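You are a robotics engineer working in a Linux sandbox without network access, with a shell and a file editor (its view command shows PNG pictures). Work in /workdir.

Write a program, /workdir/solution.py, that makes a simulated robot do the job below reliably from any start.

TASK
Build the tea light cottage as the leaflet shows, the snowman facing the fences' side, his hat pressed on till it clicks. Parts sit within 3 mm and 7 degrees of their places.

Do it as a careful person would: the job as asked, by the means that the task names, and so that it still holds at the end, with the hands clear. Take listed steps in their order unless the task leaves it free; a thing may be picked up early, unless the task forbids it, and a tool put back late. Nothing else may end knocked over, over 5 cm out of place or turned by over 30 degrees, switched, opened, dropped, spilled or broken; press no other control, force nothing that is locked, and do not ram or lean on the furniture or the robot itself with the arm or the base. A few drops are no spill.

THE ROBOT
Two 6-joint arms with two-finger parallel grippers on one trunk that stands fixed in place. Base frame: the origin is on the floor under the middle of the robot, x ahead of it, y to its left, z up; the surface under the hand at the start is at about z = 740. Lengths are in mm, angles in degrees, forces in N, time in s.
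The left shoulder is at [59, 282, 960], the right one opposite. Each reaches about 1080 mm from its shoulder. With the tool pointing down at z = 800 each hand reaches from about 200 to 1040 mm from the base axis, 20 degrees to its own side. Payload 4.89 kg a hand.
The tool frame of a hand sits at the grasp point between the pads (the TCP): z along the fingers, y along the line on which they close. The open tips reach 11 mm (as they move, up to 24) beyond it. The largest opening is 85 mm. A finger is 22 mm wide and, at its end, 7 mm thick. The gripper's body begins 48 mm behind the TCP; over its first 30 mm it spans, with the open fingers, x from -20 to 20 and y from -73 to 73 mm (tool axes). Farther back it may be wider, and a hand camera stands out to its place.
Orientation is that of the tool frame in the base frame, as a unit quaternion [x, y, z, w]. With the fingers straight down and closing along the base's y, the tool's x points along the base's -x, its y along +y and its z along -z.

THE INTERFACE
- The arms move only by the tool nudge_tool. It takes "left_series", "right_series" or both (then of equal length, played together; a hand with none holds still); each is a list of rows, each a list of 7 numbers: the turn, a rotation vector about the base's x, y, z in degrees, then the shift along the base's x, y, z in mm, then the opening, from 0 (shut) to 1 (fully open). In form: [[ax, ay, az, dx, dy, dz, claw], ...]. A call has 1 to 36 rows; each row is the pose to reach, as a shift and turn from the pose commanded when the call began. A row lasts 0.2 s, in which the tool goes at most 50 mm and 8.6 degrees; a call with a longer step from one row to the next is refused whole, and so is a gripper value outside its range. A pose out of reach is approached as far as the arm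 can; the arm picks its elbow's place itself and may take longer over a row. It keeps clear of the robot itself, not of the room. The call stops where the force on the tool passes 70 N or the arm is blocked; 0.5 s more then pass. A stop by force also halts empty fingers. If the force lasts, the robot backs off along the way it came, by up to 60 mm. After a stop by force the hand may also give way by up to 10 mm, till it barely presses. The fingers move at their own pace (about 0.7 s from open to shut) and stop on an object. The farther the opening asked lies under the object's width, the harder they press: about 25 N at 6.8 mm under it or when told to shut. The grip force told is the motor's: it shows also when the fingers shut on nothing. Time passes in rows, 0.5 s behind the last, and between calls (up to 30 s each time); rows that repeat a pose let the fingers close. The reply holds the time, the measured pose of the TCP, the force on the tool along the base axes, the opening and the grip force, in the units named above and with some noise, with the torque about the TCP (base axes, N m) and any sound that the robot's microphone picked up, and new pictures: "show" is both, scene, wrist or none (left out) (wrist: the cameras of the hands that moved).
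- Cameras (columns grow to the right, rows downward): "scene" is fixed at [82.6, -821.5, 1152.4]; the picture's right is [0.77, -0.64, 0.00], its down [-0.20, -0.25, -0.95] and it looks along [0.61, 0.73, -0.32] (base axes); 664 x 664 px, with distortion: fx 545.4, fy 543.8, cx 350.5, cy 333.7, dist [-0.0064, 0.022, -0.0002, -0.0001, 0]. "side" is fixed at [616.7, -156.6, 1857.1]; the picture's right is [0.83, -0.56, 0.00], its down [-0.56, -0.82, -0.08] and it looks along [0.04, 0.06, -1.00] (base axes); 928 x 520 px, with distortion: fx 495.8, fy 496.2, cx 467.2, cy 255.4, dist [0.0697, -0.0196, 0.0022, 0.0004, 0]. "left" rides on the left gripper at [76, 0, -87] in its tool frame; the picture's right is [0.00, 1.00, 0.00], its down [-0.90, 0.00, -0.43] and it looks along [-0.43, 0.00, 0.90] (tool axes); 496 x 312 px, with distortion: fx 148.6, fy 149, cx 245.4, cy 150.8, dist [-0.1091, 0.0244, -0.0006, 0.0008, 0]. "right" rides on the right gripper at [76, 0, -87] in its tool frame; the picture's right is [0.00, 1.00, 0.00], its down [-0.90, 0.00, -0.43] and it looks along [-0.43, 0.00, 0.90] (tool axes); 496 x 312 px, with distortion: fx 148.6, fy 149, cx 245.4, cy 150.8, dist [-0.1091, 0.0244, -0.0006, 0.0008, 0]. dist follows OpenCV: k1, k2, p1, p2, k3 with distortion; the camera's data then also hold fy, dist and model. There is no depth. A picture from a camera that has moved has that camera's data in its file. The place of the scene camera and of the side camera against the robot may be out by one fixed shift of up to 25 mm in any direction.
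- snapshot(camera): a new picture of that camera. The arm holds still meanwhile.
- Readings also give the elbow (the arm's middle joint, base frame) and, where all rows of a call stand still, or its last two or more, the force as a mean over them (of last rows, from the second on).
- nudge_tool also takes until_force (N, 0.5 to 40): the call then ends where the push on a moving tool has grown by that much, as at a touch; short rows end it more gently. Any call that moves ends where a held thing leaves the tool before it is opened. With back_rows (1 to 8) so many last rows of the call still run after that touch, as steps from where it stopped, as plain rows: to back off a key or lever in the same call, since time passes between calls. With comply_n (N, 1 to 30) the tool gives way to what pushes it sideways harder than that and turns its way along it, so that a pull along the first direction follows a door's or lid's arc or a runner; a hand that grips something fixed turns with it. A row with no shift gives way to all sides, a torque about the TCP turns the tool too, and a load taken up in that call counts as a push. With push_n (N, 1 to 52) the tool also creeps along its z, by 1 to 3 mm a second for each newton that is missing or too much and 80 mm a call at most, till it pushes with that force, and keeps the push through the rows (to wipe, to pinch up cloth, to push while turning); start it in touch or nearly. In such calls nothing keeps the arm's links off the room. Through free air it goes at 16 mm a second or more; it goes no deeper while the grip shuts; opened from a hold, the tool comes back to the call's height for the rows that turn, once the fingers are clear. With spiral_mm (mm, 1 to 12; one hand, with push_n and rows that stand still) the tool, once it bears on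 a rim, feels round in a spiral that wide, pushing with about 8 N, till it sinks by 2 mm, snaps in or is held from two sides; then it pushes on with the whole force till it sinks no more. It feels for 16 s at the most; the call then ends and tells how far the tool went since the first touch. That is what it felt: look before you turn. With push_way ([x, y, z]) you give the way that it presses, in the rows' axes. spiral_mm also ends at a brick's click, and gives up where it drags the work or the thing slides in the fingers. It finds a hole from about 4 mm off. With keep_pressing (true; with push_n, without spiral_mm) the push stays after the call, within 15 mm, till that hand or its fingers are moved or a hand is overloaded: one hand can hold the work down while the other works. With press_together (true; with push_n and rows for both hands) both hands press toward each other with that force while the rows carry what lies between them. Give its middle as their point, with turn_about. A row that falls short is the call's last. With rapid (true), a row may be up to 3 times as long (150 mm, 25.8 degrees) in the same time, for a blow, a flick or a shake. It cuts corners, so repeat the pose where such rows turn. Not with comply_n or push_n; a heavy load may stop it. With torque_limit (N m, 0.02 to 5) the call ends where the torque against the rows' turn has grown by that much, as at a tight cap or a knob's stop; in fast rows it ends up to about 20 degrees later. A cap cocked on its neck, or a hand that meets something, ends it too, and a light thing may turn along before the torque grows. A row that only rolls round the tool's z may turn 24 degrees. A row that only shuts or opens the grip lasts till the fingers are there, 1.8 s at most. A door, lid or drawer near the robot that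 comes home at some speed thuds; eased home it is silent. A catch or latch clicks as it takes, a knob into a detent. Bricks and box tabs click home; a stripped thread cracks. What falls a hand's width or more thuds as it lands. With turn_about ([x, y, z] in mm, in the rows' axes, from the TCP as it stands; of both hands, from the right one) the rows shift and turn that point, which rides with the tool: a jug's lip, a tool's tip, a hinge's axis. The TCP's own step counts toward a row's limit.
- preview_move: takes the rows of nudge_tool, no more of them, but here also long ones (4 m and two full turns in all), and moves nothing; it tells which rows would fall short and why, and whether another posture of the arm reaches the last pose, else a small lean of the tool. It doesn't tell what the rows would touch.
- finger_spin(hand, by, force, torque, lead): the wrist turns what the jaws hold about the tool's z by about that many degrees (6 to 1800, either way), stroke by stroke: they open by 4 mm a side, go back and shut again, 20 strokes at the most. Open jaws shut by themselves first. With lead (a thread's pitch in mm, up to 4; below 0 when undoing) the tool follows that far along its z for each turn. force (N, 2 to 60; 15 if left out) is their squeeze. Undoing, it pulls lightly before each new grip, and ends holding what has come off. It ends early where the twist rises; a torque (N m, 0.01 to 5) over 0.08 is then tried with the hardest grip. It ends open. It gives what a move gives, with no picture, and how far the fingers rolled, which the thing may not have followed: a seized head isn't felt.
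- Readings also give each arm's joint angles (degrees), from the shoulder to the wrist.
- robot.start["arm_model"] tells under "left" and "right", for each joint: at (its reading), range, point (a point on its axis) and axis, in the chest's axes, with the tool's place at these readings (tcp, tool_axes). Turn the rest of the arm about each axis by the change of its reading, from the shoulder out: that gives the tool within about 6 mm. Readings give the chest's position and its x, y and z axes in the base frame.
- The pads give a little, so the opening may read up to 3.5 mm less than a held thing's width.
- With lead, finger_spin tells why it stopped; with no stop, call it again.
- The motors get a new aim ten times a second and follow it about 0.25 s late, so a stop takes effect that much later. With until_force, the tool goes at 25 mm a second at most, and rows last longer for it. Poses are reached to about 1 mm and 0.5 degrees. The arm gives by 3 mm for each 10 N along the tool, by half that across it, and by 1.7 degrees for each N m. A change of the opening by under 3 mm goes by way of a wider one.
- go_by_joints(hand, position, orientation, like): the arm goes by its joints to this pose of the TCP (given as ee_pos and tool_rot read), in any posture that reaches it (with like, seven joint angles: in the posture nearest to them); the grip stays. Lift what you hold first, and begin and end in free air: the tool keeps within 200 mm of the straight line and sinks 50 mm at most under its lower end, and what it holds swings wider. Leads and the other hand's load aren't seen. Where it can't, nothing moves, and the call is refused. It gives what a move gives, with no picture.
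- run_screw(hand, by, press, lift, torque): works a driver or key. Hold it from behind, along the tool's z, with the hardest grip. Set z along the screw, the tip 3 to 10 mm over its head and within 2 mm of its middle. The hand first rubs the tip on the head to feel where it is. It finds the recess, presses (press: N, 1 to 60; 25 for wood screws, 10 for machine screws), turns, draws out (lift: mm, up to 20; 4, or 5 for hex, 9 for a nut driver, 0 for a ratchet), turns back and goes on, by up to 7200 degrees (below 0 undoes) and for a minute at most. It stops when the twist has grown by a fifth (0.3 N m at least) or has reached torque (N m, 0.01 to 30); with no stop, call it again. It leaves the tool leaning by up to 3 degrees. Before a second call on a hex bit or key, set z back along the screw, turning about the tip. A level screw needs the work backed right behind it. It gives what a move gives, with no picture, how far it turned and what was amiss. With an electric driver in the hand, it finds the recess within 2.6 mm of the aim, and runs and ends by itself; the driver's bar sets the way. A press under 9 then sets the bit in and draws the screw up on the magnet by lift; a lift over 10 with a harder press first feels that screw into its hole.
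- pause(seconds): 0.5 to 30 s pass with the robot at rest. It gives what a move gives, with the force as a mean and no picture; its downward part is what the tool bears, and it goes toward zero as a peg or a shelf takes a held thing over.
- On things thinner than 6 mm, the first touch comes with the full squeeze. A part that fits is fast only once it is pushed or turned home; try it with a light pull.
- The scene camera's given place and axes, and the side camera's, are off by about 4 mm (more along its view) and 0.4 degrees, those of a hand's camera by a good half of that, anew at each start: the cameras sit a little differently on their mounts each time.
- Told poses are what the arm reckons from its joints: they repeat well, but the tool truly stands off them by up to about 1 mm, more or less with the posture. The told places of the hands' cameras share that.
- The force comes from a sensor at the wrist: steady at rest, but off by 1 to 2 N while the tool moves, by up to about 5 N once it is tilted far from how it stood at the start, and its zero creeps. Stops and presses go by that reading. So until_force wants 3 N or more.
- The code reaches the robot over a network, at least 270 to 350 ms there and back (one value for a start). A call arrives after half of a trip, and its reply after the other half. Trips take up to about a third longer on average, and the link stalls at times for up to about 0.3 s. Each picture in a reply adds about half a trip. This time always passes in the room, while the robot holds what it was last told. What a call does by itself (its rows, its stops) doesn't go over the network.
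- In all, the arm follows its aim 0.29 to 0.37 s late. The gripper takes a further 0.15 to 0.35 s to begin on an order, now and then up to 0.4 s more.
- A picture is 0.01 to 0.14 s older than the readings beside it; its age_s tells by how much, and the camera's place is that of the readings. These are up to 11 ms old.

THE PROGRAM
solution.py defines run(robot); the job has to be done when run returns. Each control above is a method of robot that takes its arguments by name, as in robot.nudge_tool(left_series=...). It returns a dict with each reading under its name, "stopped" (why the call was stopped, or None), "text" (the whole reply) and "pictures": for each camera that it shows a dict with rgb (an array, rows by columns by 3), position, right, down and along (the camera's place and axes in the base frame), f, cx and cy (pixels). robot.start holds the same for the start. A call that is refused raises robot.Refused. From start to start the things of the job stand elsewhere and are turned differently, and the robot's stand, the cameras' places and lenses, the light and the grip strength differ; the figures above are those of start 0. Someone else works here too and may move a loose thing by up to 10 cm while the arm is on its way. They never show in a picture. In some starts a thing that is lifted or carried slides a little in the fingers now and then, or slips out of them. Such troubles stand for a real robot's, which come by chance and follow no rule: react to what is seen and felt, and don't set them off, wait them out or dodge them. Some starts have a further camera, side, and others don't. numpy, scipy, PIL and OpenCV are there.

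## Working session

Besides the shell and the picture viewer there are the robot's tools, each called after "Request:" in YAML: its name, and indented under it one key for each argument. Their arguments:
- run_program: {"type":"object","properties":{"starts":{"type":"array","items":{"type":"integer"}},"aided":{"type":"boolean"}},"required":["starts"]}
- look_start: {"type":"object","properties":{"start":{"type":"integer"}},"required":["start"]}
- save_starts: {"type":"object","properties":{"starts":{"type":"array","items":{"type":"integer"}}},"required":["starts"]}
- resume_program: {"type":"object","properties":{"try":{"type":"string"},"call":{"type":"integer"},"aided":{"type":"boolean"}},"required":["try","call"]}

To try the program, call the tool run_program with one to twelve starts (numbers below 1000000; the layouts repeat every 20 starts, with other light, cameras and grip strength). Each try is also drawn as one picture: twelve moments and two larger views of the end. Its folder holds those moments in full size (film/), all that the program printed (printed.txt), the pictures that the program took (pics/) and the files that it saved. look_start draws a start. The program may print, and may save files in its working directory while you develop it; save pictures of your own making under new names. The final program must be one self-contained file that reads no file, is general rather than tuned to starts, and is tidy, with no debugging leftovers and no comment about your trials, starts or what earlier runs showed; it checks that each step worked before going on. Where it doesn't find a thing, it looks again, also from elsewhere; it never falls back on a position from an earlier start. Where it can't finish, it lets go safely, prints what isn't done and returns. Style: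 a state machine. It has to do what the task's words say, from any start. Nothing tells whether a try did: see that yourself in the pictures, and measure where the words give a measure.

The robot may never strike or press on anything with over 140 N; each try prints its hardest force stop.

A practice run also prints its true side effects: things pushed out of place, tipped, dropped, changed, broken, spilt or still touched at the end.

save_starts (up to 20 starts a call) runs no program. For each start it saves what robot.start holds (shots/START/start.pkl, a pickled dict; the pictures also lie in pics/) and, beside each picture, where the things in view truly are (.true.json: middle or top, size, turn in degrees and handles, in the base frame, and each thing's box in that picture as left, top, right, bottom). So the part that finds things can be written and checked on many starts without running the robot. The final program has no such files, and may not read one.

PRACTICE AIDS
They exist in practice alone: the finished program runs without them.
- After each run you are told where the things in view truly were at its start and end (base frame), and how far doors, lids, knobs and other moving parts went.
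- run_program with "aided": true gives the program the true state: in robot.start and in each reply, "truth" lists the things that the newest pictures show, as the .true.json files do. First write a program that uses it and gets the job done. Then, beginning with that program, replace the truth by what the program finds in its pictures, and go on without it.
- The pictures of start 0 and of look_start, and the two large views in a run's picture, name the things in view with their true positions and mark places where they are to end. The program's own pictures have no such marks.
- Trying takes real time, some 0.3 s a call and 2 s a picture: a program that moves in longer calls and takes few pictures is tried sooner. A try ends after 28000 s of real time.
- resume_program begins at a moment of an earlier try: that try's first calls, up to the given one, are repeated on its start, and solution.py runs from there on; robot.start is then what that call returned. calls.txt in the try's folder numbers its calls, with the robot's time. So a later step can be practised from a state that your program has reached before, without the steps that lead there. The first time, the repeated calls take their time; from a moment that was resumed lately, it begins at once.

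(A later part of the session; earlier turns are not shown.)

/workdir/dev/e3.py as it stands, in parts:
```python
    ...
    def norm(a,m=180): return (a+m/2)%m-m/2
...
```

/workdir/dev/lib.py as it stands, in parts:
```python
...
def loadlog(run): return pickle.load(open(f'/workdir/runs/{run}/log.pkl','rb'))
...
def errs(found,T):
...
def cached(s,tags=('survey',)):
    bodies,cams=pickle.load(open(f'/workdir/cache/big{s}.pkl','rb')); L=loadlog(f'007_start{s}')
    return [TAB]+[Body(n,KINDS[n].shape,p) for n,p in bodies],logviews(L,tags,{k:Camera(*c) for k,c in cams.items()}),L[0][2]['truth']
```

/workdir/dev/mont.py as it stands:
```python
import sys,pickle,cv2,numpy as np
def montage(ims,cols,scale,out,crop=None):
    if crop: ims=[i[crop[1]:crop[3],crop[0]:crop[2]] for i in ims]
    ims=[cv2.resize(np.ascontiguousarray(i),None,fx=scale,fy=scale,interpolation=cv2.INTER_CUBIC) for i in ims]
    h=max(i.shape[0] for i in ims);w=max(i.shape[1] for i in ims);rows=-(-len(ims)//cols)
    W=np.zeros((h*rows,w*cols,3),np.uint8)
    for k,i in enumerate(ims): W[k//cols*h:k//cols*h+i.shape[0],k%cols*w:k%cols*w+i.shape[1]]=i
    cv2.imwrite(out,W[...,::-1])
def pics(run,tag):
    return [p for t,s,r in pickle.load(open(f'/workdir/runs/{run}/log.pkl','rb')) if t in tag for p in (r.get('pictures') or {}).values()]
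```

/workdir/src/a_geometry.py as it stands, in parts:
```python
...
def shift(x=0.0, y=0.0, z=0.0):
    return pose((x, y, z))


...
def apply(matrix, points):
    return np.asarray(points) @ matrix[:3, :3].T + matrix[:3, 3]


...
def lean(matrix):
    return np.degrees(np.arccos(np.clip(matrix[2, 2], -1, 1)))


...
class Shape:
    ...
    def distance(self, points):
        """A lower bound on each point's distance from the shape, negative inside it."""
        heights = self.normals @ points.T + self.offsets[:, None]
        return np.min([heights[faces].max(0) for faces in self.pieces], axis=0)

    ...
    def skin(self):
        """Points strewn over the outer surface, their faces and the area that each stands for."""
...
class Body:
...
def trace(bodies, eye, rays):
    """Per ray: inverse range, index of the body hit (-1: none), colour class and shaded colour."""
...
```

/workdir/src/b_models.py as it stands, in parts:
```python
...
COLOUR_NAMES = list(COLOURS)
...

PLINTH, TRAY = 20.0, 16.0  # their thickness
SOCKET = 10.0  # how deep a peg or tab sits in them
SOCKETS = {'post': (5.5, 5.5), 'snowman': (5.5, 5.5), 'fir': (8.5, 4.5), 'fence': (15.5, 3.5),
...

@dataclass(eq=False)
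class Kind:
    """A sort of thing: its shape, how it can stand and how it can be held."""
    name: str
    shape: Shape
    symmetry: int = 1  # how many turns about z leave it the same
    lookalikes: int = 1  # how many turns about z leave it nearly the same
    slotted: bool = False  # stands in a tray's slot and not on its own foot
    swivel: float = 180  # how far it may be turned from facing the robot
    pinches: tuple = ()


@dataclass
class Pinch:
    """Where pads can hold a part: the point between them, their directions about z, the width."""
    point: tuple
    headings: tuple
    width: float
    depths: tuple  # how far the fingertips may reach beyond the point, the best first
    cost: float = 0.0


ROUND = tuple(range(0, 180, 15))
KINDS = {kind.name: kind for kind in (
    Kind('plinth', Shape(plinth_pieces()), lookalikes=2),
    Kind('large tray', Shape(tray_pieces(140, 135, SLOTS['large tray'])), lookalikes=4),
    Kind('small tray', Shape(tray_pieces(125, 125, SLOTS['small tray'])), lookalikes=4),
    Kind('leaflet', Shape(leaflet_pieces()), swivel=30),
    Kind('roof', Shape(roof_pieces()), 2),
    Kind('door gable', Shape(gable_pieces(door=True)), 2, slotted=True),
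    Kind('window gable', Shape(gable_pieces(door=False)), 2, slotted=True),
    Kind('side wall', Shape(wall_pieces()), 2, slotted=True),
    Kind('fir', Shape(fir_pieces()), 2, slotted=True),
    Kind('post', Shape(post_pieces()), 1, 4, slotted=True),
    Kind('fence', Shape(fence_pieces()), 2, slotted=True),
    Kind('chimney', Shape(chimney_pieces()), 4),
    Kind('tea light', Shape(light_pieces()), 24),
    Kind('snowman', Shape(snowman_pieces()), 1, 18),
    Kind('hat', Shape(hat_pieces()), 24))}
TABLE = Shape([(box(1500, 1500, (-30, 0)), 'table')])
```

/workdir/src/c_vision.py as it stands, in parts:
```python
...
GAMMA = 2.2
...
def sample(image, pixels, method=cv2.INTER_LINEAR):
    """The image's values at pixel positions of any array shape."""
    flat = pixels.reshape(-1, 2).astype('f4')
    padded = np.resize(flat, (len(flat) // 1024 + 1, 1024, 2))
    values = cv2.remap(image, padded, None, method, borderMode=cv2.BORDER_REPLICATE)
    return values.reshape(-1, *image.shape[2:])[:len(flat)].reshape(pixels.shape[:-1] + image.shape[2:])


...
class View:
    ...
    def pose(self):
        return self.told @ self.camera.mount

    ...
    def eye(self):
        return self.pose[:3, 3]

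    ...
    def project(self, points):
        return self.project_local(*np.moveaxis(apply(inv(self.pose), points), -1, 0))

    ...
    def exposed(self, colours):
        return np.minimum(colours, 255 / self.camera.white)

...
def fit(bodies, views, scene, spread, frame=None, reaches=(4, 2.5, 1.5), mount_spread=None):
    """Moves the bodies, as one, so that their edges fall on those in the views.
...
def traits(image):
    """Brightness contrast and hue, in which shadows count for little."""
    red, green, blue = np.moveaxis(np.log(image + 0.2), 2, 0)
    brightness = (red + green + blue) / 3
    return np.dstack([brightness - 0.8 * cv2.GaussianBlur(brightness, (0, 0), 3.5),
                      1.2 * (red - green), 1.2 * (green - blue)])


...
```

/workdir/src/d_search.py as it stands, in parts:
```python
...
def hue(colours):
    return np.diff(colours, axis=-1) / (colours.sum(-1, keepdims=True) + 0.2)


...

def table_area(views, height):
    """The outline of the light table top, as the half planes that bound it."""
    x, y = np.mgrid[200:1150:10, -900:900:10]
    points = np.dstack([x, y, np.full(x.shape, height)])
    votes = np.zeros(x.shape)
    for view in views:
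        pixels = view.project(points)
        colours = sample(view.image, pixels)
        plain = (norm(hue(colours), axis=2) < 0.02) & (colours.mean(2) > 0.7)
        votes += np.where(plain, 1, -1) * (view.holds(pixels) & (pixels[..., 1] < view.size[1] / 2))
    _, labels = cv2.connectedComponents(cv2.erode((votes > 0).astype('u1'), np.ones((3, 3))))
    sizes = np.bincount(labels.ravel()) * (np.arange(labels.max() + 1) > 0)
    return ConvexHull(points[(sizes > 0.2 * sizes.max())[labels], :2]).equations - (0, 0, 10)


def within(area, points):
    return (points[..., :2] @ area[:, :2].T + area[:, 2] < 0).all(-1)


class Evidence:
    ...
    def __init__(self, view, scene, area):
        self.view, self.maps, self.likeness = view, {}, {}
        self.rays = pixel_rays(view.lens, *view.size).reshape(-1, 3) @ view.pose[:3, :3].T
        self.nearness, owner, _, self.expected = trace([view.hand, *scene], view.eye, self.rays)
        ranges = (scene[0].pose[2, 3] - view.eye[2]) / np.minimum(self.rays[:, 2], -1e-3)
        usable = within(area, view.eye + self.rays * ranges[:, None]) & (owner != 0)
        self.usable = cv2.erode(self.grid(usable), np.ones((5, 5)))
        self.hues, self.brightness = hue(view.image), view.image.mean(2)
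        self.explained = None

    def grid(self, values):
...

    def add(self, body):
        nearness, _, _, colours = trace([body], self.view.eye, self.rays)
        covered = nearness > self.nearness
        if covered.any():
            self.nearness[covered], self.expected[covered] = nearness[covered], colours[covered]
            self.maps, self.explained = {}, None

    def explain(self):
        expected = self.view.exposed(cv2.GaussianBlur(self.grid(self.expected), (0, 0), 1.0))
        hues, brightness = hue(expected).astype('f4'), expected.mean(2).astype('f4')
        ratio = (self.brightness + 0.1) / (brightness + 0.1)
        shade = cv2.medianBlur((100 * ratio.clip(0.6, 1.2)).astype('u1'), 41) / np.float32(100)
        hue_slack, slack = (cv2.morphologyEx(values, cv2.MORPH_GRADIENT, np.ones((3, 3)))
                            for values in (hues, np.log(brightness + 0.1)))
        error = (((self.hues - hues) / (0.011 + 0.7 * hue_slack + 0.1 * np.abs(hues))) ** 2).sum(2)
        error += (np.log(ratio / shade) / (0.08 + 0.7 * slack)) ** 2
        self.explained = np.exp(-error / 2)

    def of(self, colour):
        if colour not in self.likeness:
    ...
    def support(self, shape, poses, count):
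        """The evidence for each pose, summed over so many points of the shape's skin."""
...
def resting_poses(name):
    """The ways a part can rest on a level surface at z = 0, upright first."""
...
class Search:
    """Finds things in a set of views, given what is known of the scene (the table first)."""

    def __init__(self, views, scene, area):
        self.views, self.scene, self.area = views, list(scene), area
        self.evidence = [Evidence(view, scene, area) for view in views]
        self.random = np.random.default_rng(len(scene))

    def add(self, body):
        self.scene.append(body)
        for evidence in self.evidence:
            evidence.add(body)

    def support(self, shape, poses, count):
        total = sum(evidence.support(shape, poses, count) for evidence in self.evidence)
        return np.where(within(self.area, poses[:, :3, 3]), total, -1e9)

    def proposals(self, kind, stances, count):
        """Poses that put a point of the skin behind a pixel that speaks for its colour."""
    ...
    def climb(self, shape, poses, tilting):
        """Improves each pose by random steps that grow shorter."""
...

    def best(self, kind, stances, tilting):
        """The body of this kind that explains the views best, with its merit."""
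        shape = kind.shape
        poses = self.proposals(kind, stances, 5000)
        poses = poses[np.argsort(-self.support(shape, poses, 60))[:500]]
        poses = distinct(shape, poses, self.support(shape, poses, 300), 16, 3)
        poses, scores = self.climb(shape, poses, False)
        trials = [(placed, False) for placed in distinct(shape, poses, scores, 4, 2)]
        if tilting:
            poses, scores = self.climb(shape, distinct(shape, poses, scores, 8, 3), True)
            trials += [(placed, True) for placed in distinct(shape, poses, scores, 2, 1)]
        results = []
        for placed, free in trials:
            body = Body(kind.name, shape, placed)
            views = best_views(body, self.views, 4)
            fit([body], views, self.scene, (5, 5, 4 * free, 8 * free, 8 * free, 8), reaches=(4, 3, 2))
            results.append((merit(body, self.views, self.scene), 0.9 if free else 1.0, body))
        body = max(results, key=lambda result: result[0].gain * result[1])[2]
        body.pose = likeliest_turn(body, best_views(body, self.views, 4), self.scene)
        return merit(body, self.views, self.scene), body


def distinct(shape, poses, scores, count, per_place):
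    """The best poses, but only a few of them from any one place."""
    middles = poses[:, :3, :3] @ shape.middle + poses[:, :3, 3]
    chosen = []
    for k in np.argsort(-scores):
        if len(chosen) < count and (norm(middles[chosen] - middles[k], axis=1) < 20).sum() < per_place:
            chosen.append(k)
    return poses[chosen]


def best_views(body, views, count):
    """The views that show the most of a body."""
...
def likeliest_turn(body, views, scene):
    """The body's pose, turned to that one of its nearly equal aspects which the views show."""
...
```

View /workdir/pics/a.png

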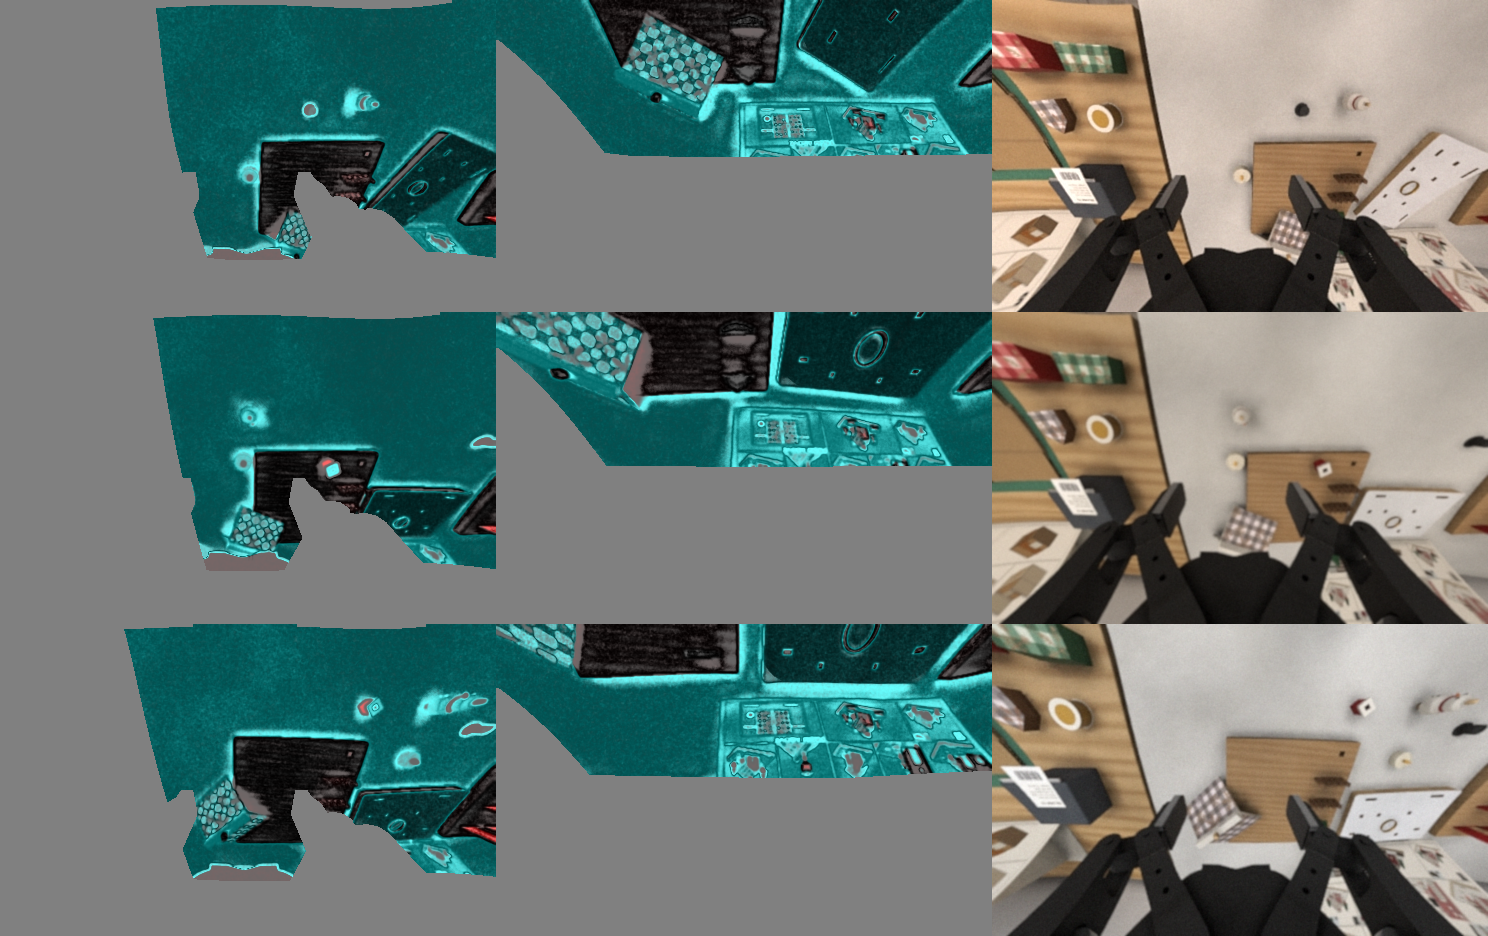

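```bash
cd /workdir; python3 - <<'E'
p='src/c_vision.py'; s=open(p).read()
a=s.index('@dataclass\nclass Merit')
s=s[:a]+'''@dataclass
class Merit:
    """How much better the views are explained with a body than without it."""
    gain: float  # the fall of the squared error
    share: float  # which part of the error around the body that is
    energy: float  # the square sum of what it adds, small where it is hardly in view
    body: Body


def imprint(body, view, scene, margin):
    """In a window round the body: what it adds, what the scene leaves unexplained, its pixels."""
    pixels = view.project(body.corners)
    low = np.maximum(pixels.min(0) - margin, 0).astype(int)
    high = np.minimum(pixels.max(0) + margin + 1, view.size).astype(int)
    if (high - low).min() < margin + 4:
        return None
    fine = 2 if np.prod(high - low) < 9000 else 1
    columns, rows = ((np.arange(a * fine, b * fine) + 0.5) / fine - 0.5 for a, b in zip(low, high))
    rays = view.rays(np.dstack(np.meshgrid(columns, rows)).reshape(-1, 2))
    near, owner, _, behind = trace([view.hand, *scene], view.eye, rays)
    own_near, _, _, own = trace([body], view.eye, rays)
    covered = own_near > near

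    def shrunk(values):
        image = values.reshape(len(rows), len(columns), -1).astype('f4')
        return cv2.resize(image, tuple(high - low), interpolation=cv2.INTER_AREA)

    def seen(colours):
        blurred = cv2.GaussianBlur(shrunk(colours ** GAMMA), (0, 0), 0.9) ** (1 / GAMMA)
        return traits(view.exposed(blurred)).astype('f4')

    around = np.ones((5, 5))
    clear = (cv2.dilate(shrunk((owner == 0) & ~covered), around) == 0)[..., None]
    counted = (cv2.dilate(shrunk(covered), around) > 0)[..., None] & clear
    without = seen(behind)
    return ((seen(np.where(covered[:, None], own, behind)) - without) * counted,
            (traits(view.image[low[1]:high[1], low[0]:high[0]]) - without) * clear, counted.astype('f4'))


def merit(body, views, scene, shifts=np.zeros((1, 3))):
    """The merit of the body at the best of some small shifts."""
    scene = [other for other in scene if other is not body]
    product, unexplained, energy = np.zeros(len(shifts)), np.zeros(len(shifts)), 0.0
    for view in views:
        moves = (view.project(body.middle + shifts) - view.project(body.middle)).clip(-40, 40)
        pad = int(np.ceil(np.abs(moves).max()))
        layers = imprint(body, view, scene, 8 + pad)
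        if layers:
            added, rest, counted = layers
            rest = np.pad(rest, ((pad, pad), (pad, pad), (0, 0)))
            product += sample(cv2.matchTemplate(rest, added, cv2.TM_CCORR), moves + pad)
            unexplained += sample(cv2.matchTemplate((rest ** 2).sum(2), counted, cv2.TM_CCORR), moves + pad)
            energy += (added ** 2).sum()
    gain = 2 * product - energy
    share = gain / (unexplained + 8)
    k = share.argmax()
    return Merit(gain[k], share[k], energy, body.at(pose(shifts[k]) @ body.pose))


def grid(reach, step, first=X, second=Y):
    """Shifts that cover a square."""
    steps = np.arange(-reach, reach + step / 2, step)
    return np.array([a * first + b * second for a in steps for b in steps])
'''
open(p,'w').write(s)
p='src/d_search.py'; s=open(p).read()
s=s.replace('''        self.nearness, owner, _, self.expected = trace([view.hand, *scene], view.eye, self.rays)
        ranges = (scene[0].pose[2, 3] - view.eye[2]) / np.minimum(self.rays[:, 2], -1e-3)
        usable = within(area, view.eye + self.rays * ranges[:, None]) & (owner != 0)
        self.usable = cv2.erode(self.grid(usable), np.ones((5, 5)))
        self.hues, self.brightness = hue(view.image), view.image.mean(2)
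        self.explained = None
''','''        self.nearness, self.expected = np.zeros(len(self.rays)), np.zeros(self.rays.shape)
        ranges = (TABLE_Z - view.eye[2]) / np.minimum(self.rays[:, 2], -1e-3)
        self.on_table = within(area, view.eye + self.rays * ranges[:, None])
        self.plain = np.zeros(len(self.rays), bool)
        self.hues, self.brightness = hue(view.image), view.image.mean(2)
        self.usable = self.explained = None
        self.add([view.hand, *scene])
''')
s=s.replace('''    def add(self, body):
        nearness, _, _, colours = trace([body], self.view.eye, self.rays)
        covered = nearness > self.nearness
        if covered.any():
            self.nearness[covered], self.expected[covered] = nearness[covered], colours[covered]
''','''    def add(self, bodies):
        nearness, _, classes, colours = trace(bodies, self.view.eye, self.rays)
        covered = nearness > self.nearness
        if covered.any():
            self.nearness[covered], self.expected[covered] = nearness[covered], colours[covered]
            self.plain[covered] = PLAIN[classes[covered]]
''')
s=s.replace('''        self.explained = np.exp(-error / 2)
''','''        self.explained = np.exp(-error / 2)
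        self.usable = cv2.erode(self.grid(self.plain & self.on_table), np.ones((5, 5)))
''')
s=s.replace("            evidence.add(body)","            evidence.add([body])")
s=s.replace('def table_area(views, height):','def table_area(views):').replace("np.full(x.shape, height)","np.full(x.shape, TABLE_Z)")
s=s.replace("given what is known of the scene (the table first).","given what is known of the scene.")
a=s.index('    def best(self'); b=s.index('def distinct')
s=s[:a]+'''    def possible(self, shape, poses):
        """Those of the poses in which the shape is not sunk into a known thing."""
        points = shape.skin[0][:40] @ poses[:, :3, :3].transpose(0, 2, 1) + poses[:, None, :3, 3]
        sunk = np.zeros(points.shape[:2], bool)
        for body in self.scene:
            near = norm(points - body.middle, axis=2) < body.shape.radius
            sunk[near] |= body.shape.distance(apply(inv(body.pose), points[near])) < -2
        return poses[sunk.mean(1) <= max(0.15, sunk.mean(1).min())]

    def best(self, kind, stances, tilting):
        """The merit of that body of this kind which explains the views best."""
        shape = kind.shape
        poses = self.proposals(kind, stances, 6000)
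        poses = self.possible(shape, poses[np.argsort(-self.support(shape, poses, 60))[:800]])
        poses = distinct(shape, poses, self.support(shape, poses, 300), 24, 2)
        poses, scores = self.climb(shape, poses, False)
        count = 14 if shape.radius < 70 else 4
        trials = [(placed, False) for placed in distinct(shape, poses, scores, count, 2)]
        if tilting:
            poses, scores = self.climb(shape, distinct(shape, poses, scores, 8, 3), True)
            trials += [(placed, True) for placed in distinct(shape, poses, scores, 4, 2)]
        slid = []
        for placed, free in trials:
            body = Body(kind.name, shape, placed)
            slid.append((merit(body, best_views(body, self.views, 3), self.scene, grid(18, 1.5)), free))
        results = []
        for found, free in sorted(slid, key=lambda trial: -trial[0].share)[:4]:
            body, views = found.body, best_views(found.body, self.views, 4)
            fit([body], views, self.scene, (4, 4, 4 * free, 8 * free, 8 * free, 8), reaches=(4, 3, 2))
            results.append((merit(body, views, self.scene).share - 0.03 * free, body))
        body = max(results, key=lambda result: result[0])[1]
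        views = best_views(body, self.views, 4)
        body.pose = likeliest_turn(body, views, self.scene)
        return merit(body, views, self.scene)


'''+s[b:]
open(p,'w').write(s)
p='src/b_models.py'; s=open(p).read()
s=s.replace("\nPLINTH, TRAY =","PLAIN = ~np.isin(COLOUR_NAMES, ('plaid', 'paper', 'grey', 'pink', 'hand'))\n\nTABLE_Z = 740.0\nPLINTH, TRAY =")
open(p,'w').write(s)
E
cd dev; cat > t16.py <<'E'
from lib import *
ims=[]
for s in map(int,sys.argv[1:]):
    scene,V,T=cached(s); t0=time.time(); S=Search(V,scene,table_area(V)); log=[]
    for n in ['chimney','hat','tea light','snowman']:
        k=KINDS[n]; up=resting_poses(n)[0]
        w=S.best(k,np.array([shift(z=740)@up,shift(z=756)@up]),True); b=w.body
        if w.share>0.2: S.add(b)
        log.append(f"{b.name} {w.gain:.0f}/{w.share:.2f}"+(f" {b.pose[:3,3].round()} l{lean(b.pose):.0f}" if b.name in('snowman','hat') else ''))
    print(s,round(time.time()-t0),'; '.join(log),errs(S.scene,T),flush=True)
E
export OMP_NUM_THREADS=1 OPENBLAS_NUM_THREADS=1; python3 t16.py 0 1 2 3 4 5 > /tmp/a.txt 2>&1 & python3 t16.py 6 8 9 14 17 19; wait; cat /tmp/a.txt
```

```text
6 9 chimney 251/0.91; hat 110/0.87 [ 448. -326.  740.] l0; tea light 42/0.51; snowman 16/0.44 [ 426. -240.  740.] l0 []
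8 9 chimney 219/0.91; hat 116/0.89 [490.  84. 740.] l0; tea light 44/0.53; snowman 5/0.25 [ 436. -441.  740.] l0 []
9 8 chimney 364/0.85; hat 168/0.87 [ 534. -503.  740.] l0; tea light 44/0.60; snowman 88/0.68 [ 320. -250.  740.] l0 []
14 9 chimney 199/0.91; hat 93/0.74 [ 453. -252.  740.] l0; tea light 36/0.57; snowman 25/0.44 [ 740. -168.  740.] l0 []
17 8 chimney 287/0.87; hat 138/0.90 [480. -64. 740.] l0; tea light 61/0.63; snowman 18/0.46 [448.  50. 740.] l0 []
19 9 chimney 120/0.43; hat 150/0.90 [720. -26. 740.] l0; tea light 26/0.56; snowman 12/0.30 [ 511. -321.  739.] l1 ['chimney [-5.5  1.5  3.5] yaw-20 lean0/85']
0 9 chimney 196/0.84; hat 126/0.88 [ 670. -133.  740.] l0; tea light 50/0.58; snowman 20/0.40 [ 524. -273.  740.] l0 []
1 10 chimney 149/0.81; hat 97/0.84 [ 751. -304.  756.] l0; tea light 86/0.83; snowman 64/0.68 [586. -48. 740.] l0 []
2 9 chimney 134/0.77; hat 125/0.89 [491. -76. 740.] l0; tea light 106/0.87; snowman 21/0.43 [ 453. -201.  740.] l0 ['roof [-2.1 -0.4  8.2] yaw-1 lean0/7']
3 9 chimney 139/0.84; hat 91/0.74 [ 924. -280.  745.] l35; tea light 113/0.85; snowman 11/0.34 [ 770. -423.  740.] l0 []
4 9 chimney 148/0.88; hat 150/0.91 [437.  22. 740.] l0; tea light 29/0.67; snowman 39/0.52 [391. -90. 740.] l0 []
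5 10 chimney 197/0.85; hat 112/0.78 [ 608. -437.  740.] l0; tea light 39/0.64; snowman 45/0.55 [ 370. -147.  740.] l0 []
```

```bash
cd /workdir/dev; df -h /workdir | tail -1; cat > t17.py <<'E'
from lib import *
for s in (0,1,2,3,4,5,6,8,9,14,17,19):
    scene,V,T=cached(s); A=table_area(V); g=np.mgrid[200:1200:5,-900:900:5].reshape(2,-1).T; p=g[within(A,g)]
    b={x.name:x for x in scene}; st=loadlog(f'007_start{s}')[0][2]
    print(s,'area',p.min(0),p.max(0),'tray y',round(b['small tray'].pose[1,3]),'diff',round(p[:,1].max()-b['small tray'].pose[1,3]),'leaf',round(p[:,0].max()-b['leaflet'].pose[0,3]),st['chest position'],st['left_ee_pos'],st['right_ee_pos'])
L=loadlog('006_start7')
seen=set()
for t,s,r in L:
    if r.get('stopped') and r['stopped'][:20] not in seen: seen.add(r['stopped'][:20]); print(t,'|',r['stopped'],'|',r['text'][:300])
print([ (t,r[s+'_width']) for t,s,r in L if s and s+'_width' in r][:30])
print(L[5][2]['text']); print(L[5][2].keys())
E
python3 t17.py; grep -n "go(" e4.py | head -12; ls ../runs/006_start7; head -5 ../runs/006_start7/calls.txt
```

```text
/dev/vda        252G  1.9G   80G   3% /
0 area [ 295 -645] [985 565] tray y 266 diff 299 leaf 113 [0.0, -0.0, 960.0] [619.5, 281.5, 1049.0] [607.9, -263.3, 1000.1]
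1 area [ 295 -545] [985 675] tray y 374 diff 301 leaf 116 [-0.2, -0.0, 960.1] [494.8, 327.3, 1029.6] [607.5, -166.1, 988.8]
2 area [ 285 -645] [985 565] tray y 277 diff 288 leaf 148 [-0.1, 0.1, 959.8] [610.7, 221.2, 999.9] [557.5, -253.1, 1013.1]
3 area [ 345 -495] [985 715] tray y 414 diff 301 leaf 62 [-0.1, 0.1, 959.9] [641.2, 336.6, 1021.6] [617.0, -178.8, 1072.8]
4 area [ 285 -645] [985 565] tray y 262 diff 303 leaf 208 [0.0, -0.1, 960.1] [655.7, 214.3, 1027.0] [640.0, -216.0, 1064.9]
5 area [ 285 -595] [975 615] tray y 302 diff 313 leaf 194 [0.0, -0.2, 960.0] [667.6, 325.4, 983.8] [541.7, -145.3, 1079.2]
6 area [ 285 -605] [985 615] tray y 319 diff 296 leaf 162 [-0.1, 0.0, 960.1] [629.8, 366.8, 994.0] [662.6, -243.0, 1026.9]
8 area [ 285 -595] [985 615] tray y 319 diff 296 leaf 160 [-0.1, 0.0, 960.0] [533.5, 172.3, 1062.0] [559.4, -324.8, 993.2]
9 area [ 285 -645] [985 565] tray y 246 diff 319 leaf 209 [-0.0, 0.1, 960.0] [574.7, 165.2, 1090.0] [671.6, -342.3, 1042.5]
14 area [ 275 -645] [985 575] tray y 290 diff 285 leaf 208 [-0.1, -0.1, 959.9] [691.1, 302.7, 1001.5] [668.2, -245.8, 1023.2]
17 area [ 285 -595] [985 615] tray y 314 diff 301 leaf 229 [0.1, -0.0, 960.0] [534.3, 377.4, 1020.4] [615.7, -216.1, 1041.0]
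19 area [ 345 -595] [985 615] tray y 312 diff 303 leaf 71 [0.1, 0.1, 960.0] [647.0, 239.0, 1041.6] [536.3, -162.1, 1080.4]
back | stopped in row 7 (right hand): the force on the tool changed by as much as was asked; the commanded pose now lies on the row's line, as far along as the tool got | time: 107.9
left_ee_pos: [450.0, 329.7, 1049.5]
left_tool_rot: [0.0, 1.0, 0.0, -0.001]
left_contact_force: [0.8, -0.3, -0.7]
left_torque: [0.06, 0.15, 0.0]
left_width: 85.3
left_gripper_force: 0.1
left_joint angles: [-6.5, -14.5, 0.0, 116.2, 101.7, 90.0, -6.5]
left_elbow: [-44.8, 400.9, 1371.0]
righ
[('', 85.3), ('over', 25.5), ('', 25.5), ('at', 25.5), ('grip', 6.0), ('fence_hand', 6.0), ('', 6.0), ('show', 6.0), ('show', 6.0), ('', 6.0), ('', 6.0), ('', 6.0), ('back', 6.0), ('', 26.0), ('', 26.0), ('over', 26.0), ('', 26.0), ('at', 26.0), ('grip', 8.1), ('fir_hand', 8.1), ('', 8.1), ('show', 8.1), ('show', 8.1), ('', 8.1), ('', 8.1), ('', 8.1), ('back', 8.1), ('', 26.0), ('', 26.0), ('over', 43.2)]
time: 14.2
left_ee_pos: [450.0, 329.5, 1049.6]
left_tool_rot: [0.0, 1.0, 0.0, -0.001]
left_contact_force: [0.7, 0.0, 0.2]
left_torque: [0.03, 0.11, 0.01]
left_width: 85.3
left_gripper_force: 0.0
left_joint angles: [-6.5, -14.5, 0.0, 116.2, 101.7, 90.0, -6.5]
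left_elbow: [-45.0, 401.0, 1371.0]
right_ee_pos: [547.2, -237.0, 858.7]
right_tool_rot: [0.695, 0.719, -0.003, -0.001]
right_contact_force: [0.0, 0.0, -0.6]
right_torque: [-0.01, -0.01, -0.01]
right_width: 6.0
right_gripper_force: 21.1
right_joint angles: [5.7, 16.0, 0.0, 116.9, 132.6, 90.2, 93.8]
right_elbow: [176.3, -400.8, 1368.0]
right joints allow a turn about the tool's z of: [80.0, -260.0]
chest position: [-0.1, 0.0, 960.1]
chest axes: [[1.0, 0.0, 0.0], [0.0, 1.0, 0.0], [0.0, 0.0, 1.0]]
dict_keys(['stopped', 'text', 'time', 'left_ee_pos', 'left_tool_rot', 'left_contact_force', 'left_torque', 'left_width', 'left_gripper_force', 'left_joint angles', 'left_elbow', 'right_ee_pos', 'right_tool_rot', 'right_contact_force', 'right_torque', 'right_width', 'right_gripper_force', 'right_joint angles', 'right_elbow', "right joints allow a turn about the tool's z of", 'chest position', 'chest axes', 'truth', 'pictures'])
8:        A.go(np.array([x,y,1030.])-M.apply([76,0,-87]),M,1.0,show='wrist',tag=tag)
10:        A.go([pl[0],pl[1],960],DOWN)
12:            A.go([pl[0],pl[1],885],Rz(yaw)*DOWN,1.0,tag='calib',**({} if yaw==0 and A.rep['time']>0 and abs(A.p[2]-885)<5 else {'show':'wrist'}))
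13:        A.go([pl[0],pl[1],960],DOWN)
14:    L.go([450,300,1000])
29:    R.go([500,-400,1000])
calls.txt
film
film.png
log.pkl
pics
printed.txt
solution.py
1 2.3 s nudge_tool
2 5.6 s nudge_tool
3 7.8 s nudge_tool
4 9.5 s nudge_tool
5 11.7 s nudge_tool
```

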